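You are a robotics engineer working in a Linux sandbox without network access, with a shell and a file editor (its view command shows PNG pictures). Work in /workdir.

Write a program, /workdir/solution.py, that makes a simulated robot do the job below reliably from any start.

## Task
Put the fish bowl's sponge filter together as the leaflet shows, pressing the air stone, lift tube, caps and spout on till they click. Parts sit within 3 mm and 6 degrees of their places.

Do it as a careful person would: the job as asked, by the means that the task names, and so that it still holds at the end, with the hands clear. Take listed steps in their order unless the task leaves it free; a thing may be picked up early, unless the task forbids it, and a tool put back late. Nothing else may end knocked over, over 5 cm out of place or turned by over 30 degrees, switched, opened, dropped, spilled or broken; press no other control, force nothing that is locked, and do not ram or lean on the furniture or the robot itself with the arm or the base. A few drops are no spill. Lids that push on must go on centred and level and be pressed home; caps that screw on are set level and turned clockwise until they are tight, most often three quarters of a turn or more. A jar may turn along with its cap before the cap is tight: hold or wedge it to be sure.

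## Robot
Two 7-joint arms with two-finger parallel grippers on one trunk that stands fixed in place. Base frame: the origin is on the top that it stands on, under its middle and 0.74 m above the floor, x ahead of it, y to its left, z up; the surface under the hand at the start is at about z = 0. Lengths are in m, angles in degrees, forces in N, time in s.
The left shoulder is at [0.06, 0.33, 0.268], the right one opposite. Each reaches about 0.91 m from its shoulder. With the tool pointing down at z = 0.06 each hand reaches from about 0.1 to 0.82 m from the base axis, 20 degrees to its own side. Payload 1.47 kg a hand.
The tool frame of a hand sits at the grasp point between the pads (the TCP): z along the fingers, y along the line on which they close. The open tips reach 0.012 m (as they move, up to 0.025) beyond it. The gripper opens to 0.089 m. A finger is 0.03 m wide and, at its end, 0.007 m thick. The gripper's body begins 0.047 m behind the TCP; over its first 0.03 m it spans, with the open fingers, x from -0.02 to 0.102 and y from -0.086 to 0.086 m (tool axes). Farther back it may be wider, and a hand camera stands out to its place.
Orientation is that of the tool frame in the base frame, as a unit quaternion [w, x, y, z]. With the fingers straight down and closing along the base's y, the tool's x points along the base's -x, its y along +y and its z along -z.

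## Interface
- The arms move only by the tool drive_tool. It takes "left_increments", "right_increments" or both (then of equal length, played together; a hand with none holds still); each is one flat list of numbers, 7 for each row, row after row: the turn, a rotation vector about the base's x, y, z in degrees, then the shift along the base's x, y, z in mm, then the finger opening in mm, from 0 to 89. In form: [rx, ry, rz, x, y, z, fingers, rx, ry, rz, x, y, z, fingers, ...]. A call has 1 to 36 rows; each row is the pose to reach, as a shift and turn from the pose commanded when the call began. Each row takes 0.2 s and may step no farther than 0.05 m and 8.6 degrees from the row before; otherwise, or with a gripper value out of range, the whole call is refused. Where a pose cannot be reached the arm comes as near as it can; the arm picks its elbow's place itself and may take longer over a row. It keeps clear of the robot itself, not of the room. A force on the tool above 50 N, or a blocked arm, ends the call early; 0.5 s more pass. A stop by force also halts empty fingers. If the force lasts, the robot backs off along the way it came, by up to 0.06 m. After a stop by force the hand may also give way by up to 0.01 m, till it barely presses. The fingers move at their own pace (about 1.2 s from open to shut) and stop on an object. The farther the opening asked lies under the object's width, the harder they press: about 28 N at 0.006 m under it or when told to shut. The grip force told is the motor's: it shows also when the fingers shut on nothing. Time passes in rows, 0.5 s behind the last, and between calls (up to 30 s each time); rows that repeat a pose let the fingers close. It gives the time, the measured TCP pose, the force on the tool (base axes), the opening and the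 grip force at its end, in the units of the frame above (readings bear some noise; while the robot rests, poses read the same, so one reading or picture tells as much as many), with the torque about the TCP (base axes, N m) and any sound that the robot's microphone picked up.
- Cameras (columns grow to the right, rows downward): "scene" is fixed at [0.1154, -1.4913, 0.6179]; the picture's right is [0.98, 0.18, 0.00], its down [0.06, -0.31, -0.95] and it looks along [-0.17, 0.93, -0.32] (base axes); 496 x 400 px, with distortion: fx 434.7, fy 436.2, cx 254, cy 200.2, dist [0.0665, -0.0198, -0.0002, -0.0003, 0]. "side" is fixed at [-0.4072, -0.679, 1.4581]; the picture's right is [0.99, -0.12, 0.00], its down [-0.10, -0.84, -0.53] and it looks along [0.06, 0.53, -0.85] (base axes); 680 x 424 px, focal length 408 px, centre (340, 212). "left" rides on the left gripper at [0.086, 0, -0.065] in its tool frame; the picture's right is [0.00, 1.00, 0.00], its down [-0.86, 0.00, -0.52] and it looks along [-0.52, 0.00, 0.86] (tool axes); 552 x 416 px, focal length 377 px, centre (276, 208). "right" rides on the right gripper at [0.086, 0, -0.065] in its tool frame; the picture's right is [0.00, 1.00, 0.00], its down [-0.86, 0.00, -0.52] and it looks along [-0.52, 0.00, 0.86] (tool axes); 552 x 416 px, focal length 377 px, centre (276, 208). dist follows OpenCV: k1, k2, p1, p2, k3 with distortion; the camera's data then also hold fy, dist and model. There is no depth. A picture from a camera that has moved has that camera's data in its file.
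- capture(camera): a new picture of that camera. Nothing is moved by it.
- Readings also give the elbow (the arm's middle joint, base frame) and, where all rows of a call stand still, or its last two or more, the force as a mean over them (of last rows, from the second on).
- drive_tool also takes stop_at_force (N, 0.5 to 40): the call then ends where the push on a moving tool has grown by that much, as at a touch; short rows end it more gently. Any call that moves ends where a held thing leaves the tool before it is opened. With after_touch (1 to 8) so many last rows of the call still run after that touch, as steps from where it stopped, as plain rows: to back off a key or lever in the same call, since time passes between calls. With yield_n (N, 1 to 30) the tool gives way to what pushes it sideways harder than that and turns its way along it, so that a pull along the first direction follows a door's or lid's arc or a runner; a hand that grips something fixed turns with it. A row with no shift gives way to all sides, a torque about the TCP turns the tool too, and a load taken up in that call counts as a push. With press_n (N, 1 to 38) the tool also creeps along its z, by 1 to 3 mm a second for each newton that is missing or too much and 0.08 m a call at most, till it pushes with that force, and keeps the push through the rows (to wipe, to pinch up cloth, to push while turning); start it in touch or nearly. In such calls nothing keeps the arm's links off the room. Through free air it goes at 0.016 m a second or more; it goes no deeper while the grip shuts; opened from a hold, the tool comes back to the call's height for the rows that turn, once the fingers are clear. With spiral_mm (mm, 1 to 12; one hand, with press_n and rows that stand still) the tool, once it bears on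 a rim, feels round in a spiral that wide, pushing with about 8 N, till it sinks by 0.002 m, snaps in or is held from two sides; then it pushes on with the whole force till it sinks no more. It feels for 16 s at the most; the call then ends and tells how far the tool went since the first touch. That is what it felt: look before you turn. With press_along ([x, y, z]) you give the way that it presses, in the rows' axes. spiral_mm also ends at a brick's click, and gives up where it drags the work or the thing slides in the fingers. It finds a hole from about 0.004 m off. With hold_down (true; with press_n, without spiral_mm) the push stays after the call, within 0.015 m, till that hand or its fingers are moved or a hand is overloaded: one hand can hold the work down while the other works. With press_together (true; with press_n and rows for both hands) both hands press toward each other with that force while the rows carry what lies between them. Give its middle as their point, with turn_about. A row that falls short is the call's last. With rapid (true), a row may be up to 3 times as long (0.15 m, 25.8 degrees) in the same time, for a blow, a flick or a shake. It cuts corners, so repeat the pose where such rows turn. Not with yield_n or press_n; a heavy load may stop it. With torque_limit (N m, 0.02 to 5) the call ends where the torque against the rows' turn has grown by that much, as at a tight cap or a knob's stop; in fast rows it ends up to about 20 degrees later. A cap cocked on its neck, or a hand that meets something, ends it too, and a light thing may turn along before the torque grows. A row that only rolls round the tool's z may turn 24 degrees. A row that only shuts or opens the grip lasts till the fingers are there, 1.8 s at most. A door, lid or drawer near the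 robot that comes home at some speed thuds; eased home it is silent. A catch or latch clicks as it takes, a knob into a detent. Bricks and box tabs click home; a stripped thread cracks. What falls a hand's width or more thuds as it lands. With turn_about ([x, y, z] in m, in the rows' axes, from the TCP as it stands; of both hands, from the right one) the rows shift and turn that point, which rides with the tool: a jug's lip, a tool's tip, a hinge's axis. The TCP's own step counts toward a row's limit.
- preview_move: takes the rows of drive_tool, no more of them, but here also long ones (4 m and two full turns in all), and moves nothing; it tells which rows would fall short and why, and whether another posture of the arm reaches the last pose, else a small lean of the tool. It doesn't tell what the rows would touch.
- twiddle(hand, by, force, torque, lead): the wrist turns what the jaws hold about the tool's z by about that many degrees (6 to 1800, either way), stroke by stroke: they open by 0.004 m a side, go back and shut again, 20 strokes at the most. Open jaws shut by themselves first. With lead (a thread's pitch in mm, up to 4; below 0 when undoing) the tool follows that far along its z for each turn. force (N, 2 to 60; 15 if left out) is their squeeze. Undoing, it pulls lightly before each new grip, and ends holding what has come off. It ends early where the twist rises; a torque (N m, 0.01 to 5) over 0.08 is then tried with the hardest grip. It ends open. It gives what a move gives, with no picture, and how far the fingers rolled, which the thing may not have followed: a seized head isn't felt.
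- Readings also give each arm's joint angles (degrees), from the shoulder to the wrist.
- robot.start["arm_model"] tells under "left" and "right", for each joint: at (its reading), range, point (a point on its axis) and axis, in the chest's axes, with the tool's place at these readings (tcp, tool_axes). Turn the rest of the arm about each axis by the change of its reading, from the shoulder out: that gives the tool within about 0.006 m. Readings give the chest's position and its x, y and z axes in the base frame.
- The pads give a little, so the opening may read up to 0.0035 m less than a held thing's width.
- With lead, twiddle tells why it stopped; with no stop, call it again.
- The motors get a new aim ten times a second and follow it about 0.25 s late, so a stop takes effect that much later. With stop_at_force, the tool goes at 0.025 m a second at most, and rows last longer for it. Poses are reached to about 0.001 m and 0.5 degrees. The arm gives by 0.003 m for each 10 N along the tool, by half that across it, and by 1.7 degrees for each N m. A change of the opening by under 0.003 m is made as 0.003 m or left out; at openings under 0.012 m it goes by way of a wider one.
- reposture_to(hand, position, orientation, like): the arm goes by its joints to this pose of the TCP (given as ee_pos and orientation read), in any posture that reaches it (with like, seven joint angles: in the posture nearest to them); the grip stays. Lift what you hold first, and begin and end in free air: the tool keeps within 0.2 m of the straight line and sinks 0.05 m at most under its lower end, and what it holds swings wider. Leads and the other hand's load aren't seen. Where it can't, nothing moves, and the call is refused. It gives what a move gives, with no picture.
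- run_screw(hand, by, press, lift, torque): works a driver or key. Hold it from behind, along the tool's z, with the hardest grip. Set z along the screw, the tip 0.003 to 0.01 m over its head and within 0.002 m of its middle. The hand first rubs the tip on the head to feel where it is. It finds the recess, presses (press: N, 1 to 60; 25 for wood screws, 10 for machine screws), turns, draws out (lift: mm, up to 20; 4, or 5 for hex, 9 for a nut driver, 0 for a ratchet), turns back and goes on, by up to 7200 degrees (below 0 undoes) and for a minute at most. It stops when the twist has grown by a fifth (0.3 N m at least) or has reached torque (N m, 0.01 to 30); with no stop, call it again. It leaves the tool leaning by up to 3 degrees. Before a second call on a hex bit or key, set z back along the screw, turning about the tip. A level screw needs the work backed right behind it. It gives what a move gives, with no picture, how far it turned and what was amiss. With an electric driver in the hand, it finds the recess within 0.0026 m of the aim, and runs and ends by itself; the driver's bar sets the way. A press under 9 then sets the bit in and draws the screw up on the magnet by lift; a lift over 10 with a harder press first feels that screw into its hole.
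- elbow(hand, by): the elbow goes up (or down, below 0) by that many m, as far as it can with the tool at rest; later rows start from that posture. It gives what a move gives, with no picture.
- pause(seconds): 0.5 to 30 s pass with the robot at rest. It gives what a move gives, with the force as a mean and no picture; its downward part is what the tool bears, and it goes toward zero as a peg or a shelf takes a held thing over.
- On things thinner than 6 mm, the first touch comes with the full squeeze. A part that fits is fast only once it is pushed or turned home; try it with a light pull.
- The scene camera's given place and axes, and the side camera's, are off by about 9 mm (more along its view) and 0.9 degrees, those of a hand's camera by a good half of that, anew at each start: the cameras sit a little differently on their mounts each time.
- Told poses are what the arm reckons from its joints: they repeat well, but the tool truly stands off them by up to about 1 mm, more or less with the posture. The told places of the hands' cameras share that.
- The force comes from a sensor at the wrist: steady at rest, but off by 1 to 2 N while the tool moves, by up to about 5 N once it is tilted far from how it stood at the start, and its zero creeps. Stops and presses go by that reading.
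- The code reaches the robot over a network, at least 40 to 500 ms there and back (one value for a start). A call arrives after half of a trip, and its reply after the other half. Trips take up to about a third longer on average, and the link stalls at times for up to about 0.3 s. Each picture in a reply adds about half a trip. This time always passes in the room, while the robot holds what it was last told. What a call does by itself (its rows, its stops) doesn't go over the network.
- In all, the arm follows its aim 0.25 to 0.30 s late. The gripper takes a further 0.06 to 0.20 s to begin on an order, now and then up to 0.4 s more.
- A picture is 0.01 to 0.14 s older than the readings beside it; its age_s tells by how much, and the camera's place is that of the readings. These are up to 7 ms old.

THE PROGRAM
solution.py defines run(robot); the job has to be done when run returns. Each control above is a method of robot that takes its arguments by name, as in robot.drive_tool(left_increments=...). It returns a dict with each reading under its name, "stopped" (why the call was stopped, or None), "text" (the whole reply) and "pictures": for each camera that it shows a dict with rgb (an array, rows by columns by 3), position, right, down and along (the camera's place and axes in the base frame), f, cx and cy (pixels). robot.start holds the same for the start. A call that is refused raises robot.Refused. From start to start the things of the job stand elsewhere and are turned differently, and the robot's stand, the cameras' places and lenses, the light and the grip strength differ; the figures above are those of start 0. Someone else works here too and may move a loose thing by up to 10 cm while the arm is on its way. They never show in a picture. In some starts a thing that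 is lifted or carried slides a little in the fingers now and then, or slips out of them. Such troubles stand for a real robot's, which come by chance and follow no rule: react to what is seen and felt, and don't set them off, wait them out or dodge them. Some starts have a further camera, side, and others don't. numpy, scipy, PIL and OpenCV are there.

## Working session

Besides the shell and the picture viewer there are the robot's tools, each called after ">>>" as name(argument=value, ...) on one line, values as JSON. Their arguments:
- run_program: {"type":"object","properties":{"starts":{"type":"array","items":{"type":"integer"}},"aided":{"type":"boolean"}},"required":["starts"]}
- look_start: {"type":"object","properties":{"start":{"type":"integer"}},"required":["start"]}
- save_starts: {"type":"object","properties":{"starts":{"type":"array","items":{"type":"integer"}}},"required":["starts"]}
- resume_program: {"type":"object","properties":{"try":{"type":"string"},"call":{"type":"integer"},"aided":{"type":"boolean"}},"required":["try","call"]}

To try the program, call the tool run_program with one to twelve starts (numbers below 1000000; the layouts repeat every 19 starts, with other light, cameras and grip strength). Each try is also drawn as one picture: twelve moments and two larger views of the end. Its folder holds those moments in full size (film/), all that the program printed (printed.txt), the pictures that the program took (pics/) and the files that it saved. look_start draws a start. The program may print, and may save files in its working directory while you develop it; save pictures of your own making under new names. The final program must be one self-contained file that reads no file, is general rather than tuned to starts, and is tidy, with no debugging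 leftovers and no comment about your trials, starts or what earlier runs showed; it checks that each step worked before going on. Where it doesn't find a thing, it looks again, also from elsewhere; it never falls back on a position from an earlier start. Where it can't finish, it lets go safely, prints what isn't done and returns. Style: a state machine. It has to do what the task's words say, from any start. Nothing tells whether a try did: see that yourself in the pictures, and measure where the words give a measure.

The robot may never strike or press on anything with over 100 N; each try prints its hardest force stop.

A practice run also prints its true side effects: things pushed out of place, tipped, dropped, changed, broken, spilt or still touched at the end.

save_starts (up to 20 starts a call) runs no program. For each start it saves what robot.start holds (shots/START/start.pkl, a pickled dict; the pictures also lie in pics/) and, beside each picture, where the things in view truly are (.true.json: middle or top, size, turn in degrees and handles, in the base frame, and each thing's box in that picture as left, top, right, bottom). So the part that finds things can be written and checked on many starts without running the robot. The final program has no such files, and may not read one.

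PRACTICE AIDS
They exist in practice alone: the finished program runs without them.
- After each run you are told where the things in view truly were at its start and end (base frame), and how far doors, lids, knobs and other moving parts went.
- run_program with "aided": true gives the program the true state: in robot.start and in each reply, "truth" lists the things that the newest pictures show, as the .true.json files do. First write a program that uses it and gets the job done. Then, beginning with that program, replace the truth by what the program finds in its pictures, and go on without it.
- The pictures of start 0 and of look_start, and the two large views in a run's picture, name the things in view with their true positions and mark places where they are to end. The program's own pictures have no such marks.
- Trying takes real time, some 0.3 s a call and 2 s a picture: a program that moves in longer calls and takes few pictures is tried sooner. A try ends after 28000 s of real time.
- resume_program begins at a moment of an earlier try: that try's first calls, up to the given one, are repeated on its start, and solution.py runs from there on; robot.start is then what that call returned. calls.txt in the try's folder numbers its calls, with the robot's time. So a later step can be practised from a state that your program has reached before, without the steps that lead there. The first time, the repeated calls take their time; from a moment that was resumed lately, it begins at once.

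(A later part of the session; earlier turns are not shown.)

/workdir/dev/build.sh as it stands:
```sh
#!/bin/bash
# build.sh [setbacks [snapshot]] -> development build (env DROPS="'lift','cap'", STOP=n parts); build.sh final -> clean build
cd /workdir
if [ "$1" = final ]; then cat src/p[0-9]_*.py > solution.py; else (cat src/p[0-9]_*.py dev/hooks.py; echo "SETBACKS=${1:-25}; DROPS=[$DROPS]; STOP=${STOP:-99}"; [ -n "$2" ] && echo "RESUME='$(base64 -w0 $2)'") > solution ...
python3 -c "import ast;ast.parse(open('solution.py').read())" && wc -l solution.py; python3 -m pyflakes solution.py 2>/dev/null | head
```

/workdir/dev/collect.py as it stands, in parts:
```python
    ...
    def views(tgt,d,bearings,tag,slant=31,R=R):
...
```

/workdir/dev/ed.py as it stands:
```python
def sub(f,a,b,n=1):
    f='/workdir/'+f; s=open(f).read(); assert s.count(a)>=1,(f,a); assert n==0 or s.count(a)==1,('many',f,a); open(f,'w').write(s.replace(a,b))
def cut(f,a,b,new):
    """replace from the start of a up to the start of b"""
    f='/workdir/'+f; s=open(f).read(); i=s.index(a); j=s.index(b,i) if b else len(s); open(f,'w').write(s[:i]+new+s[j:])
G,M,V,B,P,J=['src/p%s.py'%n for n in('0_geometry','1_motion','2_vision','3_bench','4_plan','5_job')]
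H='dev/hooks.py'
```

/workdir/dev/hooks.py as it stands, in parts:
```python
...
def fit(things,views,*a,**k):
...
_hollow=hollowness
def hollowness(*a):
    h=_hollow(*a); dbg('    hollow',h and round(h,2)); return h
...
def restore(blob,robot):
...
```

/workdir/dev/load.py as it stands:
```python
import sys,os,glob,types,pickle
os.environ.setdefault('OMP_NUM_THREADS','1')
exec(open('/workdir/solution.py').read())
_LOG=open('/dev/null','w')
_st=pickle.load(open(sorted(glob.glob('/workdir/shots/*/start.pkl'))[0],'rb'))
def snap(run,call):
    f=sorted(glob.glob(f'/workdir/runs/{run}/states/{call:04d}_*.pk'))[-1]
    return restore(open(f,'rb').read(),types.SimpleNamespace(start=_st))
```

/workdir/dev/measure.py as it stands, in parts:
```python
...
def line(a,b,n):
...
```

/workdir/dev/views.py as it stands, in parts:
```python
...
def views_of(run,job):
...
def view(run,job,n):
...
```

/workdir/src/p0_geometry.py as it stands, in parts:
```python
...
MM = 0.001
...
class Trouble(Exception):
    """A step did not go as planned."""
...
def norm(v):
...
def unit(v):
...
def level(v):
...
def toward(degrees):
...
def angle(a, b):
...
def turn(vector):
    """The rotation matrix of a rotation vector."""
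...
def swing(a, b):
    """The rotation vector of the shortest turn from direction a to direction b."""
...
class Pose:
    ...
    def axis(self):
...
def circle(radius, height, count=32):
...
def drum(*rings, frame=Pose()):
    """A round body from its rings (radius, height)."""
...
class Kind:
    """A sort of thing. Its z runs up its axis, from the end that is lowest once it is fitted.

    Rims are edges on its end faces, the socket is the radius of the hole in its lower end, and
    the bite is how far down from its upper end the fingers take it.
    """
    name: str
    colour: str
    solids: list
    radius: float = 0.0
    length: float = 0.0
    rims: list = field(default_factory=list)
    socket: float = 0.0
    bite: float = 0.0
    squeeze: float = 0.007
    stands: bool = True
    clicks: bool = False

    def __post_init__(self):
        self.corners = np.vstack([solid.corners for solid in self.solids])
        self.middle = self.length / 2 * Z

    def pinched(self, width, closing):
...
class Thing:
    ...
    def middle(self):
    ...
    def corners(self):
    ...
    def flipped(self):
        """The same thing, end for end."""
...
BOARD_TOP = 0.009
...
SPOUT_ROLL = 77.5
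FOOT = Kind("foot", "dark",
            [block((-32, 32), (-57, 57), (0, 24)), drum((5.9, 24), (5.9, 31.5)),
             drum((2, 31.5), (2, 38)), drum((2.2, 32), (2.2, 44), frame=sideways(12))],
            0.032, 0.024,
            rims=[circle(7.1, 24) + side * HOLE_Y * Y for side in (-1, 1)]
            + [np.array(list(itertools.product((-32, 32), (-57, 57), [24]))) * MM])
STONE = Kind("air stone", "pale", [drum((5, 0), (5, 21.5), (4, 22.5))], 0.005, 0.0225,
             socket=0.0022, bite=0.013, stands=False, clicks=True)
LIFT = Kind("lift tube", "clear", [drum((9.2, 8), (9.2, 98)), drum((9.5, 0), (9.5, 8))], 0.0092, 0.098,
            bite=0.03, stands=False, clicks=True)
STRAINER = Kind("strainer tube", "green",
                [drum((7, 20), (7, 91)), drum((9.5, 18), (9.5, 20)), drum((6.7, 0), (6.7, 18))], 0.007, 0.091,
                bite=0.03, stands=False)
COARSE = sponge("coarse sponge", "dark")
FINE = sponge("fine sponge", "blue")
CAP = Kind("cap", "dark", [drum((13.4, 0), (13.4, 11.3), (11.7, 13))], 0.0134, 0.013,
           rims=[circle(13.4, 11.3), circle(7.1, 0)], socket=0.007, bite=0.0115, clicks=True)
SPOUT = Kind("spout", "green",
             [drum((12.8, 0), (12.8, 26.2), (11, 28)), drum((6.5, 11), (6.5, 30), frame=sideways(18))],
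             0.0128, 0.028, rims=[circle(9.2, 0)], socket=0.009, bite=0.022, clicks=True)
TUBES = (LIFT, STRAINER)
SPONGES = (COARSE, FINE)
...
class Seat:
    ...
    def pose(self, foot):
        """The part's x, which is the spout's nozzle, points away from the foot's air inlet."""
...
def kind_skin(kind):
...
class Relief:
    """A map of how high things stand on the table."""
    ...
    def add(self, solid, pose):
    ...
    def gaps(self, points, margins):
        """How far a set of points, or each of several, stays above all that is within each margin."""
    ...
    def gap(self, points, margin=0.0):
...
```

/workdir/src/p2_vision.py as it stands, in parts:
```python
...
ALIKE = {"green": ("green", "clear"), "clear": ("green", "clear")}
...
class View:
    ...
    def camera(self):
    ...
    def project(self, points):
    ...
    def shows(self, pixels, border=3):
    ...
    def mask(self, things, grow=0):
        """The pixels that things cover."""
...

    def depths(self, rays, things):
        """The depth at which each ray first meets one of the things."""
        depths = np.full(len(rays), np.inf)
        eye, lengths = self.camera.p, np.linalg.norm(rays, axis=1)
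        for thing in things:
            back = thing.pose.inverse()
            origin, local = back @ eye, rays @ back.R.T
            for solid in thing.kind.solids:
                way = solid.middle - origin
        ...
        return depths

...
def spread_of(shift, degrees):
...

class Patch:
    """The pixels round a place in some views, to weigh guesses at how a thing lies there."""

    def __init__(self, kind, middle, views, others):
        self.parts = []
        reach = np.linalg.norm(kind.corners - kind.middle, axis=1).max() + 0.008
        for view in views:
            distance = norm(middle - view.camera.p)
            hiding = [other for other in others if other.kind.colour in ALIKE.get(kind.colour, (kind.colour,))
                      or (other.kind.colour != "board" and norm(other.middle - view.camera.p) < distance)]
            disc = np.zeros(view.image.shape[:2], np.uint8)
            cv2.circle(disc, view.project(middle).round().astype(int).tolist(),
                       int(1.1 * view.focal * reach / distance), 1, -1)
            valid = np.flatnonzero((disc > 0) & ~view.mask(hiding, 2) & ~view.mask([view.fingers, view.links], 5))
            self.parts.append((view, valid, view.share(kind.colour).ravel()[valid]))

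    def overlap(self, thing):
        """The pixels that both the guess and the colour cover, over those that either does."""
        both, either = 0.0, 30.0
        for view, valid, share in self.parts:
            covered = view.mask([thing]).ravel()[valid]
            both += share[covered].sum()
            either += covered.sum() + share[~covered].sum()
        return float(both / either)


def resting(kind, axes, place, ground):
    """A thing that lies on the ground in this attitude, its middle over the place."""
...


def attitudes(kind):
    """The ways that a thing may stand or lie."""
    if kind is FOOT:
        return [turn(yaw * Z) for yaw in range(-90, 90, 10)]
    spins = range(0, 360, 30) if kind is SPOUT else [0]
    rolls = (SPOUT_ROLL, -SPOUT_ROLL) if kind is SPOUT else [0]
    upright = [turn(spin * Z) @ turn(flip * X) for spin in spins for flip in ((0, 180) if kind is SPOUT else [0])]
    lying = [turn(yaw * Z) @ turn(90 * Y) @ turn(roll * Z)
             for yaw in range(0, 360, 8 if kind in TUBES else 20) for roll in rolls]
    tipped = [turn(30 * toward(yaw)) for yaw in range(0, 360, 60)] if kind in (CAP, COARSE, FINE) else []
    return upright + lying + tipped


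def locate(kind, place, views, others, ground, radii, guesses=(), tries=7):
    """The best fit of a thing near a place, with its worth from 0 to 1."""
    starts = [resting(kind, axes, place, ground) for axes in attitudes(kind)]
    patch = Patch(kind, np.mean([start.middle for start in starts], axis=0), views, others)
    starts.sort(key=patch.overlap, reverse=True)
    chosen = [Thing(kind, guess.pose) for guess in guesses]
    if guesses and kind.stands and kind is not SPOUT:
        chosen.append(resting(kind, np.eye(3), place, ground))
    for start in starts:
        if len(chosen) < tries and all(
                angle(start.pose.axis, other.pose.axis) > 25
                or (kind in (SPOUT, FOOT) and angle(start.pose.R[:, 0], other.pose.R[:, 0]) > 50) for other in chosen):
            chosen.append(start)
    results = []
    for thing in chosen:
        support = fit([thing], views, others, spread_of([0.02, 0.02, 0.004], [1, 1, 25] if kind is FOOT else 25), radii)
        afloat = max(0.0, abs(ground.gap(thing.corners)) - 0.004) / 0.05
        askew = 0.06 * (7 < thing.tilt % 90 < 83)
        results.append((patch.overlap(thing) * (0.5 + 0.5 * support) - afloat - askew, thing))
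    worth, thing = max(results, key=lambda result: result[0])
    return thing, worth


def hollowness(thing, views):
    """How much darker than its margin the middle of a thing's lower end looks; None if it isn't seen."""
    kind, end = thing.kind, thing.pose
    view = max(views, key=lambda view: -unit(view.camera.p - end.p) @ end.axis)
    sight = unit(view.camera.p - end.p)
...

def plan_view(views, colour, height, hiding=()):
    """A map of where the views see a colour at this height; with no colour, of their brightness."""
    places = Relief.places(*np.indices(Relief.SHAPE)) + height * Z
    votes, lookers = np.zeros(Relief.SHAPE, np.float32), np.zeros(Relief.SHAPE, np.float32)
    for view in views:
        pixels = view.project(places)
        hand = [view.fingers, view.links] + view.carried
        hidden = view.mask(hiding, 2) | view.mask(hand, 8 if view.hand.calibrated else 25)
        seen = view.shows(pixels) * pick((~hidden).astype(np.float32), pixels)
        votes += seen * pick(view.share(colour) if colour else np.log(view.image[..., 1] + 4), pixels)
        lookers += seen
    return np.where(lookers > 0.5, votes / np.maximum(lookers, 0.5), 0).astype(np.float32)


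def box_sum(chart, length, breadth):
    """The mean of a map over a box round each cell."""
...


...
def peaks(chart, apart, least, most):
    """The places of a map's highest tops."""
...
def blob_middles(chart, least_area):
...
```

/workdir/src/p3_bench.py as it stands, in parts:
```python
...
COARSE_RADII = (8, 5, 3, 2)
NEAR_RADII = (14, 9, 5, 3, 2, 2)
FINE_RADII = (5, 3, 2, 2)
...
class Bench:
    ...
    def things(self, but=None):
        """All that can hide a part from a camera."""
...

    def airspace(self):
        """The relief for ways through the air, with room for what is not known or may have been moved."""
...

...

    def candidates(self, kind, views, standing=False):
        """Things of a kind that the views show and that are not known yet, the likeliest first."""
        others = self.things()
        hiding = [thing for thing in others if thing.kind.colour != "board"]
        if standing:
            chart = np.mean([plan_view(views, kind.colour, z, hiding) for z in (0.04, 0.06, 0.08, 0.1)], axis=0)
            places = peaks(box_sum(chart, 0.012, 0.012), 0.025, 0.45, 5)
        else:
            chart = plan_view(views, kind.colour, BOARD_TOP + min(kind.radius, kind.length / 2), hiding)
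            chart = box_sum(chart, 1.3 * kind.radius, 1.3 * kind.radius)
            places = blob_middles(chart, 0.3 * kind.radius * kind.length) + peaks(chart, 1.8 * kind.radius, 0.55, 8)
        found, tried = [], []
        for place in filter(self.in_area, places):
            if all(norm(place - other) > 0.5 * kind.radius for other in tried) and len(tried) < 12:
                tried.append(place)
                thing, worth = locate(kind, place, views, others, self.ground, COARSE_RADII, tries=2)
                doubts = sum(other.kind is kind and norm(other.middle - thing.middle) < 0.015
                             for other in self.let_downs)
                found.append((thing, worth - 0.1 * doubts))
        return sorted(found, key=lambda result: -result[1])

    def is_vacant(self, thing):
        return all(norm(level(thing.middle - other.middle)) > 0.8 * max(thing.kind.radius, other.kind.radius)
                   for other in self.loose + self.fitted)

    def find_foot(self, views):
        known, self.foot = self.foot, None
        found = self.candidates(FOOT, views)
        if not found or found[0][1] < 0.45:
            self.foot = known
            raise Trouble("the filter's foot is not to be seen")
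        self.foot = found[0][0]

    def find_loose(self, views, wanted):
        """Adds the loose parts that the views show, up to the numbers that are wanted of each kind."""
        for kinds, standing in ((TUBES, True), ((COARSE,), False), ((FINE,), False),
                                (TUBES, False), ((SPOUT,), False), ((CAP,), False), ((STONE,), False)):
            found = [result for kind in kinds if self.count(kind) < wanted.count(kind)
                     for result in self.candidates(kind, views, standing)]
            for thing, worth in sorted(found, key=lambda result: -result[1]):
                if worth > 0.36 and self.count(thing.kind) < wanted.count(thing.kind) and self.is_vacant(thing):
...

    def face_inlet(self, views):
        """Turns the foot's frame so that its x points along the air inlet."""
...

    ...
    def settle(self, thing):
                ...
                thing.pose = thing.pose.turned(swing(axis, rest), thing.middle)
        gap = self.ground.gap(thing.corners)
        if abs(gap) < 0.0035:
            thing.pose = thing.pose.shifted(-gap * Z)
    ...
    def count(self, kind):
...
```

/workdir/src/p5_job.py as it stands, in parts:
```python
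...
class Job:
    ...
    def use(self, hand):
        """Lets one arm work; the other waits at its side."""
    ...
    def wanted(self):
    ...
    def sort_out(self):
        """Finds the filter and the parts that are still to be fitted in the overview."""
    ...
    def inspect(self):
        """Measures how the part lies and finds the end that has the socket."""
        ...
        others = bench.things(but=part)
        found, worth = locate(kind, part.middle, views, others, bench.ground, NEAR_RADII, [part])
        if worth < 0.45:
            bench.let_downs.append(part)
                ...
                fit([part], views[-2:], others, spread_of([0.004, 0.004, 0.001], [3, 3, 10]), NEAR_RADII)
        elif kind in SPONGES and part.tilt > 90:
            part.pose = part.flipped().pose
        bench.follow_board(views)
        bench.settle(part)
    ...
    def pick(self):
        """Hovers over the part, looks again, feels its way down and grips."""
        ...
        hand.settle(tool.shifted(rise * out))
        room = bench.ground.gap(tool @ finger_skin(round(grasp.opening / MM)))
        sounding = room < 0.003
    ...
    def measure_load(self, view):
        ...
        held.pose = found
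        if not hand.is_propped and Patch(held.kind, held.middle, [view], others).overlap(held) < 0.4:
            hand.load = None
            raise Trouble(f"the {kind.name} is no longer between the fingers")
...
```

View /tmp/m.png

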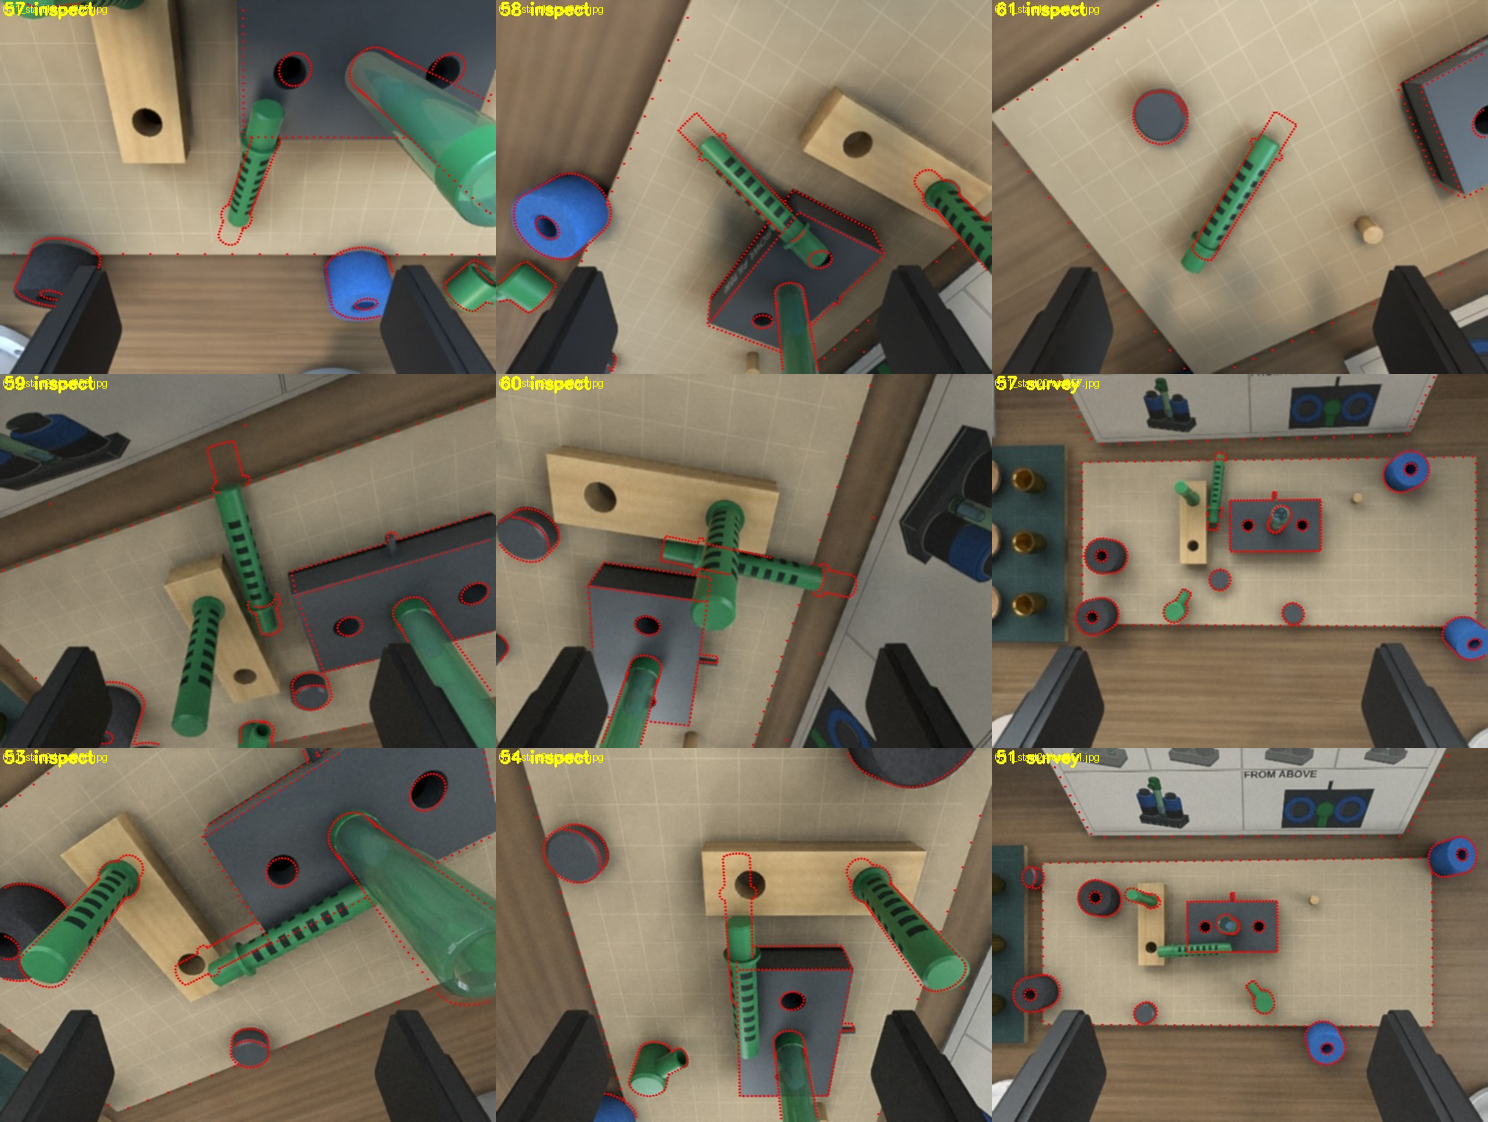

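```bash
cd /workdir && for r in 021_start12 024_start2 024_start6 024_start7 021_start5; do echo "== $r"; grep -v '^ *$' runs/$r/log.txt | grep -B4 -A3 "was stopped as it rose\|was stopped on its way" | grep -v "    fit" | cut -c1-230; done
```

```text
== 021_start12
      #279 n15 d[0.2, 0.1, -44.5] {'stop_at_force': 3.0} p [279.8, 126.9, 48.4] F [0.3, 0.2, -0.4] w59.2 g0.1   
      #280 n3 d[0.0, 0.0, 0.0]  p [279.9, 127.0, 49.1] F [-0.3, -0.7, 2.4] w34.3 g5.3   
ALIGN  [t 516 call 281 pic 36 right] coarse sponge
      #283 n21 d[73.9, -84.5, 82.8]  p [297.5, 106.1, 116.0] F [0.4, 0.3, -0.5] w32.5 g0.0   stopped in row 7 (right hand): the held thing left the tool; the commanded pose is now the measured one
  TROUBLE the right arm was stopped on its way
    target [381.1, 10.1, 34.4] held mid [295.7, 106.6, 90.6]
    truth [([278.0, 129.0, 25.0], 0, -93.0), ([308.0, 197.0, 25.0], 0, -109.0)]
RECOVER  [t 519 call 283 pic 36 right] coarse sponge
--
      overlap fine sponge 0.94
      #379 n14 d[-0.4, -0.2, -43.2] {'stop_at_force': 3.0} p [295.1, -214.6, 48.7] F [0.6, -0.4, 0.3] w58.8 g0.0   
      #380 n3 d[0.0, 0.0, 0.0]  p [295.4, -215.3, 49.8] F [0.6, -0.6, 2.5] w34.7 g4.3   
      #381 n8 d[-0.2, 0.1, 44.0]  p [295.3, -214.5, 86.8] F [0.6, -0.3, 0.2] w32.9 g0.0   stopped in row 7 (left hand): the held thing left the tool; the commanded pose is now the measured one
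  TROUBLE the hand was stopped as it rose
RECOVER  [t 713 call 381 pic 53 left] fine sponge
--
      #612 n23 d[-0.3, -0.6, -55.5] {'stop_at_force': 3.0} p [235.8, -99.5, 33.2] F [0.9, -0.1, 0.6] w39.5 g0.0   stopped in row 22 (left hand): FORCE tool got
      #616 n3 d[0.0, 0.0, 0.0]  p [236.6, -98.3, 34.1] F [0.8, -0.2, -0.4] w25.9 g19.3   
ALIGN  [t 1169 call 617 pic 84 left] spout
      #619 n12 d[142.6, 74.9, 108.7]  p [282.4, -74.5, 132.4] F [0.6, -0.4, -0.8] w18.9 g0.1   stopped in row 5 (left hand): the held thing left the tool; the commanded pose is now the measured one
  TROUBLE the left arm was stopped on its way
    target [378.5, -23.3, 122.5] held mid [281.6, -75.1, 113.7]
    truth [([229.0, -106.0, 14.0], 0, -40.0)]
RECOVER  [t 1171 call 619 pic 84 left] spout
--
      #657 n16 d[2.6, 9.9, -50.9] {'stop_at_force': 3.0} p [192.9, -90.5, 33.1] F [0.7, -0.4, -0.4] w56.3 g0.0   
      #661 n3 d[0.0, 0.0, 0.0]  p [192.2, -90.5, 32.5] F [0.7, -0.4, -0.3] w42.7 g21.7   
SET_DOWN  [t 1266 call 662 pic 93 left] spout
      #664 n21 d[94.0, -113.6, 16.1]  p [275.1, -203.5, 99.0] F [0.7, -0.2, -0.6] w36.0 g0.1   stopped in row 20 (left hand): the held thing left the tool; the commanded pose is now the measured one
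  TROUBLE the left arm was stopped on its way
    truth [([200.0, -91.0, 11.0], 90, -104.0)]
RECOVER  [t 1271 call 664 pic 93 left] spout
== 024_start2
      overlap coarse sponge 0.94
      #261 n15 d[-0.4, 0.6, -44.2] {'stop_at_force': 3.0} p [174.3, 257.7, 48.0] F [-0.2, 0.4, 0.0] w58.8 g0.1   
      #265 n3 d[0.0, 0.0, 0.0]  p [174.5, 256.9, 48.0] F [-0.2, -0.4, 2.0] w33.5 g11.2   
      #266 n8 d[-0.0, -0.0, 44.0]  p [173.6, 257.6, 91.9] F [-0.3, 0.3, -0.1] w33.5 g0.0   stopped in row 8 (right hand): the held thing left the tool; the commanded pose is now the measured one
  TROUBLE the hand was stopped as it rose
RECOVER  [t 484 call 266 pic 46 right] coarse sponge
== 024_start6
      #340 n14 d[-0.5, -0.0, -43.6] {'stop_at_force': 3.0} p [227.8, 119.9, 43.9] F [0.1, -0.3, -0.4] w58.3 g0.2   
      #341 n3 d[0.0, 0.0, 0.0]  p [228.0, 120.3, 44.8] F [-0.5, -0.3, 2.4] w34.3 g4.9   
ALIGN  [t 663 call 342 pic 51 right] fine sponge
      #344 n17 d[155.9, -56.5, 109.0]  p [276.9, 101.4, 133.3] F [0.0, -0.3, -0.4] w32.4 g0.0   stopped in row 7 (right hand): the held thing left the tool; the commanded pose is now the measured one
  TROUBLE the right arm was stopped on its way
    target [383.4, 60.5, 65.5] held mid [279.2, 100.8, 107.8]
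    truth [([484.0, -245.0, 20.0], 16, -44.0), ([230.0, 121.0, 20.0], 14, -151.0)]
RECOVER  [t 666 call 344 pic 51 right] fine sponge
== 024_start7
      #825 n15 d[0.1, 0.5, -44.9] {'stop_at_force': 3.0} p [367.4, -131.4, 48.2] F [-0.1, 0.3, -0.8] w58.8 g0.1   stops so far: 1, the hardest at 50 N
      #826 n2 d[-0.5, -0.1, 0.5]  p [366.7, -131.7, 48.3] F [-0.1, 0.5, -0.6] w58.8 g0.1   stops so far: 1, the hardest at 50 N
      #827 n3 d[0.0, 0.0, 0.0]  p [366.8, -131.4, 49.1] F [-0.2, 0.3, -0.3] w33.7 g8.8   stops so far: 1, the hardest at 50 N
      #828 n8 d[-0.1, 0.0, 44.0]  p [366.3, -131.0, 65.4] F [-0.5, 0.7, -0.8] w36.7 g11.7   stops so far: 1, the hardest at 50 N stopped in row 4 (right hand): the held thing left the tool; the commanded pose is now the measured o
  TROUBLE the hand was stopped as it rose
GIVE_UP  [t 1647 call 828 pic 141 right] fine sponge
SET_DOWN  [t 1647 call 828 pic 141 right] fine sponge
      #830 n22 d[-74.4, 381.0, 44.3]  p [366.6, -130.5, 73.3] F [0.5, 0.3, 0.0] w31.3 g0.4   stops so far: 1, the hardest at 50 N stopped in row 2 (right hand): the held thing left the tool; the commanded pose is now the measured 
  TROUBLE the right arm was stopped on its way
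    truth [([369.0, -131.0, 25.0], 0, -118.0), ([379.0, 159.0, 82.0], 0, 117.0)]
      #831 n19 d[0.0, 0.0, -73.3] {'stop_at_force': 3} p [367.4, -130.4, 73.9] F [1.1, -0.2, 0.9] w31.6 g0.2   stops so far: 1, the hardest at 50 N stopped in row 2 (right hand): FORCE tool got
      #832 n3 d[0.0, 0.0, 0.0]  p [366.4, -130.4, 73.1] F [-0.1, 0.5, -0.9] w53.7 g0.1   stops so far: 1, the hardest at 50 N
== 021_start5
      overlap coarse sponge 0.95
      #247 n15 d[-0.0, -0.1, -44.6] {'stop_at_force': 3.0} p [370.3, 195.0, 48.4] F [-0.2, 0.0, 0.1] w59.2 g0.0   
      #251 n3 d[0.0, 0.0, 0.0]  p [370.4, 194.8, 48.0] F [-0.3, 0.2, 0.0] w34.8 g5.5   
      #252 n8 d[0.1, 0.0, 44.0]  p [369.8, 195.0, 52.0] F [-0.4, 0.2, 0.1] w35.2 g7.7   stopped in row 2 (left hand): the held thing left the tool; the commanded pose is now the measured one
  TROUBLE the hand was stopped as it rose
RECOVER  [t 414 call 252 pic 42 left] coarse sponge
```

```bash
cd /workdir && cat > /tmp/g1.py <<'E'
__name__='x'; exec(open('/workdir/dev/views.py').read())
import re
def profile(thing,views,zs):
    out=[]
    for v in views:
        ax=thing.pose.axis; s=v.camera.p-thing.middle; f=unit(s-ax*(s@ax))
        pts=np.array([[thing.pose.p+z*ax+thing.kind.radius*(turn(a*ax)@f) for a in range(-50,51,10)] for z in zs])
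        c=pick(v.image,v.project(pts))*v.hand.tint+4; out.append(np.log(c[...,1]/c[...,0]).mean(1)); out.append(np.log(c[...,1]).mean(1))
    return np.array(out)
P={LIFT:[],STRAINER:[]}
for run in sorted(glob.glob('/workdir/runs/026_*'))[:8]:
    run=os.path.basename(run); L=open(f'/workdir/runs/{run}/log.txt').read()
    for m in re.finditer(r'^PICK  \[t \d+ call (\d+) pic (\d+) \w+\] (lift|strainer)',L,re.M):
        job=snap(run,int(m[1])); vs=[view(run,job,int(m[2])-k) for k in(1,2)]
        P[job.part.kind].append(profile(job.part,vs,np.arange(0,.099,.002)))
import matplotlib; matplotlib.use('Agg'); import matplotlib.pyplot as plt
f,a=plt.subplots(2,2,figsize=(14,8))
for j,k in enumerate(P):
    for p in P[k]:
        for i in range(2): a[i,j].plot(np.arange(0,99,2),p[i::2].T,lw=.6); a[i,j].set_title(k.name+(' G/R',' G')[i])
plt.savefig('/tmp/m.png',dpi=80)
E
OMP_NUM_THREADS=1 python3 /tmp/g1.py 2>&1 | tail -3
```

```text
    import matplotlib; matplotlib.use('Agg'); import matplotlib.pyplot as plt
    ^^^^^^^^^^^^^^^^^
ModuleNotFoundError: No module named 'matplotlib'
```

```bash
cd /workdir && python3 - <<'E'
s=open('/tmp/g1.py').read(); s=s[:s.index('import matplotlib')]
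s+='''
np.set_printoptions(linewidth=250,precision=2,suppress=True)
for k in P:
    A=np.vstack(P[k])
    for i in range(2):
        a=A[i::2]; a=a-np.median(a[:,20:30],axis=1,keepdims=True); print(k.name,'G/R G'.split()[i],len(a))
        for q in (10,50,90): print(' '.join('%3.0f'%x for x in 100*np.percentile(a,q,axis=0)))
    print(' '.join('%3d'%z for z in range(0,99,2)))
'''
open('/tmp/g1.py','w').write(s)
E
OMP_NUM_THREADS=1 python3 /tmp/g1.py
```

```text
lift tube G/R 16
-30 -18  -7  -5 -13 -20 -24 -26 -26 -26 -26 -25 -23 -21 -19 -17 -16 -14 -12 -10  -9  -8  -6  -4  -1   1   2   3   4   4   4   5   5   6   6   7   7   8   8   8   7   8   8   8   9   8   8   7   6   1
-24 -11  -1   2  -2  -7 -14 -20 -24 -24 -23 -21 -20 -18 -16 -14 -13 -12 -11  -9  -8  -7  -5  -3  -1   1   3   4   5   6   7   8   8   8   9  10  10  10  11  11  12  11  11  12  12  13  13  13  13  10
-13  -0   3  10  10   4  -4 -11 -16 -19 -19 -18 -16 -15 -13 -11  -9  -8  -7  -6  -5  -4  -3  -2  -1   1   3   5   6   7   9   9   9  10  11  11  11  12  12  12  12  13  14  15  15  16  17  17  16  14
lift tube G 16
-44 -43 -36 -28 -22 -20 -20 -22 -22 -21 -20 -19 -17 -13 -10  -9  -8  -7  -5  -4  -3  -2  -2  -2  -3  -3  -2  -1  -0  -0  -0   0   0   0   0   0   0   1   0   0   1   1  -0  -0  -1  -2  -3  -3  -3  -5
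-11 -21 -23 -19 -12 -13 -14 -16 -17 -17 -18 -15 -13 -10  -5  -4  -3  -2  -1   0   1   1  -0  -1  -1  -1  -0   1   1   2   2   3   3   4   4   5   5   6   6   6   6   6   7   7   6   6   5   5   6   9
  2 -11 -14 -12  -7  -0  -5 -10 -12 -13 -14 -13  -9  -4  -2  -1  -0   1   3   3   3   3   3   1  -0   1   2   2   3   4   5   6   6   7   7   8   9   9  10  11  11  12  12  13  13  14  14  15  18  25
  0   2   4   6   8  10  12  14  16  18  20  22  24  26  28  30  32  34  36  38  40  42  44  46  48  50  52  54  56  58  60  62  64  66  68  70  72  74  76  78  80  82  84  86  88  90  92  94  96  98
strainer tube G/R 32
-75 -75 -75 -74 -72 -67 -57 -40  -9   8   8   2  -2  -1  -2  -8  -8  -5  -3  -6  -6  -2  -3  -5  -3  -0  -2  -3  -1   1  -1  -1   1   1   0  -0   1   2   3   4   6   7   7   7   6   1  -5  -7 -11 -13
-67 -67 -67 -66 -64 -56 -45 -17  12  18  15   9   3   2   2  -2  -4  -1   1  -3  -2   0   1  -2  -2   3   1  -1  -0   4   1   1   2   4   2   2   4   6   5   7   9  10  10  10  12  11   9  15  17  17
-57 -57 -58 -57 -57 -50 -23  10  23  28  27  21  10   5   5   3  -0   1   2   1  -1   3   3   0   1   5   6   1   5   7   7   3   7   8   7   6   8   8  10  12  14  14  14  15  17  18  19  26  33  35
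strainer tube G 32
 24  22  19  16  15  11  -2 -18 -18 -16 -16 -12 -13 -27 -31 -24  -8 -19 -24 -12  -3 -16 -19  -6  -1 -16 -15  -1  -6 -22 -13   3 -10 -20 -11   6 -15 -19  -7  12  16  16  17  17  18  18  30  34  34  35
 48  46  43  42  39  30  12   2  -1  -1  -1  -3  -7 -15 -21 -10  -3 -10 -13   1   2  -9  -8   7   4  -8  -1  12   1  -9   4  13  -0  -8  10  12  -6  -6  15  23  24  24  24  25  26  36  45  46  49  49
 60  58  56  55  53  49  31  10   8  10   6   2  -1  -9 -11   2   4  -3  -4  11  12   0   3  16  15   1  11  19  14   2  20  21  17   6  22  25  18  12  29  37  39  40  42  43  44  51  65  66  71  70
  0   2   4   6   8  10  12  14  16  18  20  22  24  26  28  30  32  34  36  38  40  42  44  46  48  50  52  54  56  58  60  62  64  66  68  70  72  74  76  78  80  82  84  86  88  90  92  94  96  98
```

```bash
cd /workdir && cp -r src /tmp/src_before_fall && python3 - <<'E'
exec(open('dev/ed.py').read())
# shapes
sub(G,'''LIFT = Kind("lift tube", "clear", [drum((9.2, 8), (9.2, 98)), drum((9.5, 0), (9.5, 8))], 0.0092, 0.098,
            bite=0.03, stands=False, clicks=True)''','''LIFT = Kind("lift tube", "clear", [drum((9.2, 10), (9.2, 98)), drum((9.8, 0), (9.8, 10))], 0.0092, 0.098,
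            mark=0.002, bite=0.03, stands=False, clicks=True)''')
sub(G,'''                bite=0.03, stands=False)''','''                mark=0.017, bite=0.03, stands=False)''')
sub(G,'''    Rims are edges on its end faces, the socket is the radius of the hole in its lower end, and
    the bite is how far down from its upper end the fingers take it.''','''    Rims are edges on its end faces, the socket is the radius of the hole in its lower end, the
    mark is the height of the plain green band that tells a tube's lower end, and the bite is how
    far down from its upper end the fingers take it.''')
sub(G,'''    socket: float = 0.0
''','''    socket: float = 0.0
    mark: float = 0.0
''')
# vision
sub(V,'''    def depths(self, rays, things):''','''    def blind(self, colour, things, grow):
        """The pixels that tell nothing of a further thing of this colour; it does show before dark ones."""
        backdrops = [thing for thing in things if thing.kind.colour == "dark" and colour not in ("dark", None)]
        blind = self.mask([thing for thing in things if thing not in backdrops], 2)
        blind |= self.mask([self.fingers, self.links] + self.carried, grow)
        return blind | (self.mask(backdrops, 2) & (self.share(colour) < 0.5)) if backdrops else blind

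    def depths(self, rays, things):''')
cut(V,'class Patch:','def resting(','''class Patch:
    """The pixels round a place in some views, to weigh guesses at how a thing lies there."""

    def __init__(self, kind, middle, views, others):
        self.parts = []
        reach = np.linalg.norm(kind.corners - kind.middle, axis=1).max() + 0.008
        for view in views:
            distance = norm(middle - view.camera.p)
            hiding = [other for other in others if other.kind.colour in ALIKE.get(kind.colour, (kind.colour,))
                      or (other.kind.colour != "board" and norm(other.middle - view.camera.p) < distance)]
            disc = np.zeros(view.image.shape[:2], np.uint8)
            cv2.circle(disc, view.project(middle).round().astype(int).tolist(),
                       int(1.1 * view.focal * reach / distance), 1, -1)
            valid = np.flatnonzero((disc > 0) & ~view.blind(kind.colour, hiding, 5))
            self.parts.append((view, valid, view.share(kind.colour).ravel()[valid]))

    def overlap(self, thing):
        """The pixels that both the guess and the colour cover, over those that either does."""
        both, either = 0.0, 30.0
        for view, valid, share in self.parts:
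            covered = view.mask([thing]).ravel()[valid]
            both += share[covered].sum()
            either += covered.sum() + share[~covered].sum()
        return float(both / either)


''')
sub(V,'''        blind |= self.mask([self.fingers, self.links] + self.carried, grow)''','''        blind |= self.mask([self.fingers, self.links], grow)''')
cut(V,'def attitudes(kind):','def hollowness(','''def attitudes(kind):
    """The ways that a thing other than a tube may stand or lie."""
    if kind is FOOT:
        return [turn(yaw * Z) for yaw in range(-90, 90, 10)]
    spins = range(0, 360, 30) if kind is SPOUT else [0]
    rolls = (SPOUT_ROLL, -SPOUT_ROLL) if kind is SPOUT else [0]
    upright = [turn(spin * Z) @ turn(flip * X) for spin in spins for flip in ((0, 180) if kind is SPOUT else [0])]
    lying = [turn(yaw * Z) @ turn(90 * Y) @ turn(roll * Z) for yaw in range(0, 360, 20) for roll in rolls]
    tipped = [turn(30 * toward(yaw)) for yaw in range(0, 360, 60)] if kind in (CAP, COARSE, FINE) else []
    return upright + lying + tipped


def fallen_tubes(kind, place, views, others, props):
    """Ways that a tube may lie or lean near a place, those first whose axis runs best along its colour."""
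    shifts = np.array(list(itertools.product(*[np.arange(-0.03, 0.031, 0.005)] * 2, [0])))
    ways = np.array([unit(toward(yaw) + slope * Z) for yaw in range(0, 360, 6) for slope in (0, 0.2, 0.4, 0.7)])
    marks = np.linspace(-0.5, 0.5, 13)[:, None] * kind.length
    lines = (level(place) + shifts[:, None, None] + ways[:, None] * marks).reshape(-1, len(marks), 3)
    lines[..., 2] += kind.radius - props.gaps(lines, [0.004])[0][:, None]
    scores = np.zeros(len(lines))
    for view in views:
        share = np.where(view.blind(kind.colour, [other for other in others if other.kind.colour != "board"], 5),
                         0.3, view.share(kind.colour)).astype(np.float32)
        share = cv2.GaussianBlur(share, (0, 0), 0.6 * kind.radius * view.focal / norm(place - view.camera.p))
        scores += pick(share, view.project(lines).reshape(len(shifts), -1, 2)).reshape(lines.shape[:2]).mean(1)
    return [Thing(kind, Pose(line[0], turn(swing(Z, line[-1] - line[0])))) for line in lines[np.argsort(-scores)[:400]]]


def guesses_at(kind, place, views, others, grounds):
    """Ways that a thing may rest at a place, the likeliest first."""
    if kind in TUBES:
        return fallen_tubes(kind, place, views, others, grounds[-1])
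    starts = [resting(kind, axes, place, ground) for ground in grounds for axes in attitudes(kind)]
    patch = Patch(kind, np.mean([start.middle for start in starts], axis=0), views, others)
    return sorted(starts, key=patch.overlap, reverse=True)


def differ(a, b):
    """Whether two guesses at a thing lie too far apart to end in the same fit."""
    degrees = angle(a.pose.axis, b.pose.axis)
    if a.kind in TUBES:
        return min(degrees, 180 - degrees) > 14 or norm(a.middle - b.middle) > 0.012
    return (degrees > 25 or abs(a.middle[2] - b.middle[2]) > 0.01
            or (a.kind in (SPOUT, FOOT) and angle(a.pose.R[:, 0], b.pose.R[:, 0]) > 50))


def appraise(thing, views, others, grounds, radii):
    """Fits a guess to the views. Tells from 0 to 1 how well it then explains them and rests on something."""
    kind = thing.kind
    support = fit([thing], views, others, spread_of([0.02, 0.02, 0.004], [1, 1, 25] if kind is FOOT else 25), radii)
    afloat = max(0.0, min(abs(ground.gap(thing.pose @ kind_skin(kind))) for ground in grounds) - 0.004) / 0.05
    askew = 0.06 * (7 < thing.tilt % 90 < 83)
    return Patch(kind, thing.middle, views, others).overlap(thing) * (0.5 + 0.5 * support) - afloat - askew


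def locate(kind, place, views, others, grounds, radii, guesses=(), tries=7):
    """The best fit of a thing near a place, with its worth."""
    chosen = [Thing(kind, guess.pose) for guess in guesses]
    for start in guesses_at(kind, place, views, others, grounds) if len(chosen) < tries else []:
        if len(chosen) < tries and all(differ(start, other) for other in chosen):
            chosen.append(start)
    return max(((thing, appraise(thing, views, others, grounds, radii)) for thing in chosen), key=lambda pair: pair[1])


def marking(thing, views):
    """How much greener a tube looks at its mark than just above that, where it is clear or has slots."""
    pose, steps = thing.pose, []
    for view in views:
        facing = thing.kind.radius * unit(np.cross(np.cross(pose.axis, view.camera.p - pose.p), pose.axis))
        ring = np.array([turn(degrees * pose.axis) @ facing for degrees in range(-50, 51, 10)])
        band = pose.p + ring + (thing.kind.mark + np.arange(8) * MM)[:, None, None] * pose.axis
        colours = [pick(view.image, view.project(band + above * pose.axis)) * view.hand.tint for above in (0, 0.01)]
        steps.append(np.subtract(*[np.log(np.percentile(np.maximum(c[..., 1] - c[..., 0], 0), 30) + 8) for c in colours]))
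    return float(np.mean(steps))


''')
cut(V,'def plan_view(','def box_sum(','''def plan_view(views, colour, height, hiding=()):
    """A map of where the views see a colour at a height, or a map of heights; with no colour, of their brightness."""
    places = Relief.places(*np.indices(Relief.SHAPE)) + np.asarray(height)[..., None] * Z
    votes, lookers = np.zeros(Relief.SHAPE, np.float32), np.zeros(Relief.SHAPE, np.float32)
    for view in views:
        pixels = view.project(places)
        hidden = view.blind(colour, hiding, 8 if view.hand.calibrated else 25) | view.mask(view.carried, 8)
        seen = view.shows(pixels) * pick((~hidden).astype(np.float32), pixels)
        votes += seen * pick(view.share(colour) if colour else np.log(view.image[..., 1] + 4), pixels)
        lookers += seen
    return np.where(lookers > 0.5, votes / np.maximum(lookers, 0.5), 0).astype(np.float32)


''')
# bench
sub(B,'''    def airspace(self):''','''    def grounds(self):
        """What a part may rest on: the ground alone, and the ground with the holders and the foot on it."""
        props = Relief(self.holders, self.ground.heights)
        if self.foot:
            props.add(FOOT.solids[0], self.foot.pose)
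        return [self.ground, props]

    def airspace(self):''')
cut(B,'    def candidates(self','    def face_inlet','''    def candidates(self, kind, views, standing=False):
        """Things of a kind that the views show and that are not known yet, each with its worth."""
        others, grounds = self.things(), self.grounds()
        hiding = [thing for thing in others if thing.kind.colour != "board"]
        if standing:
            chart = np.mean([plan_view(views, kind.colour, z, hiding) for z in (0.04, 0.06, 0.08, 0.1)], axis=0)
            places = peaks(box_sum(chart, 0.012, 0.012), 0.025, 0.45, 5)
        else:
            heights = np.maximum(grounds[-1].heights, BOARD_TOP) + min(kind.radius, kind.length / 2)
            chart = box_sum(plan_view(views, kind.colour, heights, hiding), 1.3 * kind.radius, 1.3 * kind.radius)
            places = blob_middles(chart, 0.3 * kind.radius * kind.length) + peaks(chart, 1.8 * kind.radius, 0.55, 8)
        found, tried = [], []
        for place in filter(self.in_area, places):
            if all(norm(place - other) > 0.5 * kind.radius for other in tried) and len(tried) < 12:
                tried.append(place)
                upright = [resting(kind, np.eye(3), place, self.ground)] * standing
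                found.append(locate(kind, place, views, others, grounds, COARSE_RADII, upright, 2 - standing))
        return found

    def doubt(self, thing):
        """A deduction for a find like those that closer looks did not bear out."""
        return 0.1 * sum(other.kind is thing.kind and norm(other.middle - thing.middle) < 0.015
                         for other in self.let_downs)

    def is_vacant(self, thing):
        return all(norm(level(thing.middle - other.middle)) > 0.8 * max(thing.kind.radius, other.kind.radius)
                   for other in self.loose + self.fitted)

    def find_foot(self, views):
        known, self.foot = self.foot, None
        foot, worth = max(self.candidates(FOOT, views), key=lambda pair: pair[1], default=(None, 0))
        self.foot = foot if worth > 0.45 else known
        if worth <= 0.45:
            raise Trouble("the filter's foot is not to be seen")

    def find_loose(self, views, wanted):
        """Adds the loose parts that the views show, the plainest first, up to the numbers that are wanted."""
        pool = {}
        for kinds, standing in ((TUBES, True), ((COARSE,), False), ((FINE,), False),
                                (TUBES, False), ((SPOUT,), False), ((CAP,), False), ((STONE,), False)):
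            for kind in kinds:
                if self.count(kind) < wanted.count(kind):
                    pool.update(self.candidates(kind, views, standing))
            self.adopt(pool, views, wanted, 0.55)
        self.adopt(pool, views, wanted, 0.36)

    def adopt(self, pool, views, wanted, least):
        """Takes the best finds out of a pool of them; those near each are then weighed anew."""
        while True:
            fitting = [thing for thing, worth in pool.items() if worth - self.doubt(thing) > least
                       and self.count(thing.kind) < wanted.count(thing.kind) and self.is_vacant(thing)]
            if not fitting:
                return
            best = max(fitting, key=lambda thing: pool[thing] - self.doubt(thing))
            self.loose.append(best)
            del pool[best]
            for thing in pool:
                if (norm(thing.middle - best.middle) < thing.kind.length + best.kind.length
                        and self.count(thing.kind) < wanted.count(thing.kind)):
                    pool[thing] = appraise(thing, views, self.things(), self.grounds(), FINE_RADII)

''')
sub(B,'''        gap = self.ground.gap(thing.corners)
        if abs(gap) < 0.0035:''','''        gap = min((ground.gap(thing.corners) for ground in self.grounds()), key=abs)
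        if abs(gap) < 0.0035:''')
# job
sub(J,'''        found, worth = locate(kind, part.middle, views, others, bench.ground, NEAR_RADII, [part])
''','''        guesses = [part] + [resting(kind, np.eye(3), part.middle, bench.ground)] * (kind not in (STONE, SPOUT))
        found, worth = locate(kind, part.middle, views, others, bench.grounds(), NEAR_RADII, guesses,
                              4 if kind in TUBES else 7)
''')
sub(J,'''        elif kind in SPONGES and part.tilt > 90:
            part.pose = part.flipped().pose
''','''        elif kind in TUBES:
            if marking(part.flipped(), views) > marking(part, views) + 0.3 * np.sign(part.pose.axis[2].round()):
                part.pose = part.flipped().pose
                fit([part], views, others, spread_of(0.002, 2), FINE_RADII)
        elif part.tilt > 90:
            part.pose = part.flipped().pose
''')
sub(J,'''        if not hand.is_propped and Patch(held.kind, held.middle, [view], others).overlap(held) < 0.4:
''','''        if not hand.is_propped and (kind not in SPONGES
                                    or Patch(held.kind, held.middle, [view], others).overlap(held) < 0.4):
''')
sub(J,"room = bench.ground.gap(tool @ finger_skin","room = bench.grounds()[-1].gap(tool @ finger_skin")
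E
dev/build.sh; cat > dev/r1.py <<'E'
# regression of sort_out and inspect on stored runs:  r1.py sort|insp 'glob' [all]
__name__='x'; exec(open('/workdir/dev/views.py').read())
import re
NAMES={'air stone':STONE,'lift tube':LIFT,'strainer tube':STRAINER,'coarse filter sponge':COARSE,'fine filter sponge':FINE,'strainer cap':CAP,'filter spout':SPOUT}
def tmid(t): return (t.corners@t.pose.R).max(0)/2@t.pose.R.T+(t.corners@t.pose.R).min(0)/2@t.pose.R.T
def miss(th,T):
    c=[t for t in T if NAMES.get(t['name']) is th.kind]
    if not c: return 99,None
    t=min(c,key=lambda t:norm(t['centre']-tmid(th))); return norm(t['centre']-tmid(th))/MM,t['tilt']
_appr=appraise
def appraise(t,*a): t.worth=_appr(t,*a); return t.worth
mode,pat=sys.argv[1:3]; every=len(sys.argv)>3
for run in sorted(glob.glob('/workdir/runs/'+pat)):
    run=os.path.basename(run); L=open(f'/workdir/runs/{run}/log.txt').read(); metas,_=views_of(run,None)
    def load(call,state):
        j=restore(open(f'/workdir/runs/{run}/states/{call:04d}_{state}.pk','rb').read(),types.SimpleNamespace(start=_st)); return j
    if mode=='sort':
        for m in re.finditer(r'^SURVEY  \[t \d+ call \d+ pic (\d+).*?^SORT_OUT  \[t \d+ call (\d+)',L,re.M|re.S):
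            job=load(int(m[2]),'sort_out'); ns=range(int(m[1]),int(m[1])+3); job.overview=[view(run,job,n) for n in ns]; T=[t for n in ns for t in metas[n]['truth'] or []]
            t0=time.process_time(); job.bench.let_downs=[]; job.sort_out(); o=[]
            for th in job.bench.loose:
                e,tl=miss(th,T)
                if e>6 or th.worth<.55 or (th.kind in TUBES and tl): o.append('%s w%.2f e%.0f t%.0f/%s'%(th.kind.name[:6],th.worth,e,th.tilt,tl))
            print(run,m[2],len(job.bench.loose),'/',len(job.wanted()),'%.0fs'%(time.process_time()-t0),o,flush=True)
    else:
        for m in re.finditer(r'^INSPECT  \[t \d+ call (\d+) pic (\d+).*?^[A-Z_]+  \[t \d+ call \d+ pic (\d+)',L,re.M|re.S):
            job=load(int(m[1]),'inspect'); ns=list(range(int(m[2]),int(m[3])))
            if len(ns)<2 or (mode=='tubes' and job.part.kind not in TUBES): continue
            vs=[view(run,job,n) for n in ns]; T=[t for n in ns for t in metas[n]['truth'] or []]; rest=vs[2:]
            job.look_round=lambda *a,**k: vs[:2]; job.glance_from=lambda *a,**k: [rest.pop(0)] if rest else []
            _loc=locate; W=[]
            def locate(*a,**k): r=_loc(*a,**k); W.append(r[1]); return r
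            t0=time.process_time()
            try: job.inspect(); msg=''
            except Trouble as e: msg='TROUBLE'
            locate=_loc; th=job.part; e,tl=miss(th,T)
            if th.kind in TUBES: msg+=' mark %.2f %.2f'%(marking(th,vs[:2]),marking(th.flipped(),vs[:2]))
            bad=e>4 or W[0]<.6 or tl is None or (abs(tl-th.tilt)>8 and not(th.kind in SPONGES and abs(180-tl-th.tilt)<8))
            if bad or every: print(run,m[1],th.kind.name,'w%.2f e%.1f t%.0f/%s'%(W[0],e,th.tilt,tl),msg,'%.1fs'%(time.process_time()-t0),flush=True)
E
export OMP_NUM_THREADS=1; (python3 dev/r1.py sort '031_*' > /tmp/a.txt 2>&1 &  python3 dev/r1.py sort '026_*' > /tmp/b.txt 2>&1; wait); cat /tmp/a.txt /tmp/b.txt | cut -c1-200
```

```text
2551 solution.py
Traceback (most recent call last):
  File "/workdir/dev/r1.py", line 20, in <module>
    t0=time.process_time(); job.bench.let_downs=[]; job.sort_out(); o=[]
                                                    ~~~~~~~~~~~~^^
  File "<string>", line 2525, in g
FileNotFoundError: [Errno 2] No such file or directory: 'states/0044_sort_out.pk'
Traceback (most recent call last):
  File "/workdir/dev/r1.py", line 20, in <module>
    t0=time.process_time(); job.bench.let_downs=[]; job.sort_out(); o=[]
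                                                    ~~~~~~~~~~~~^^
  File "<string>", line 2525, in g
FileNotFoundError: [Errno 2] No such file or directory: 'states/0044_sort_out.pk'
```

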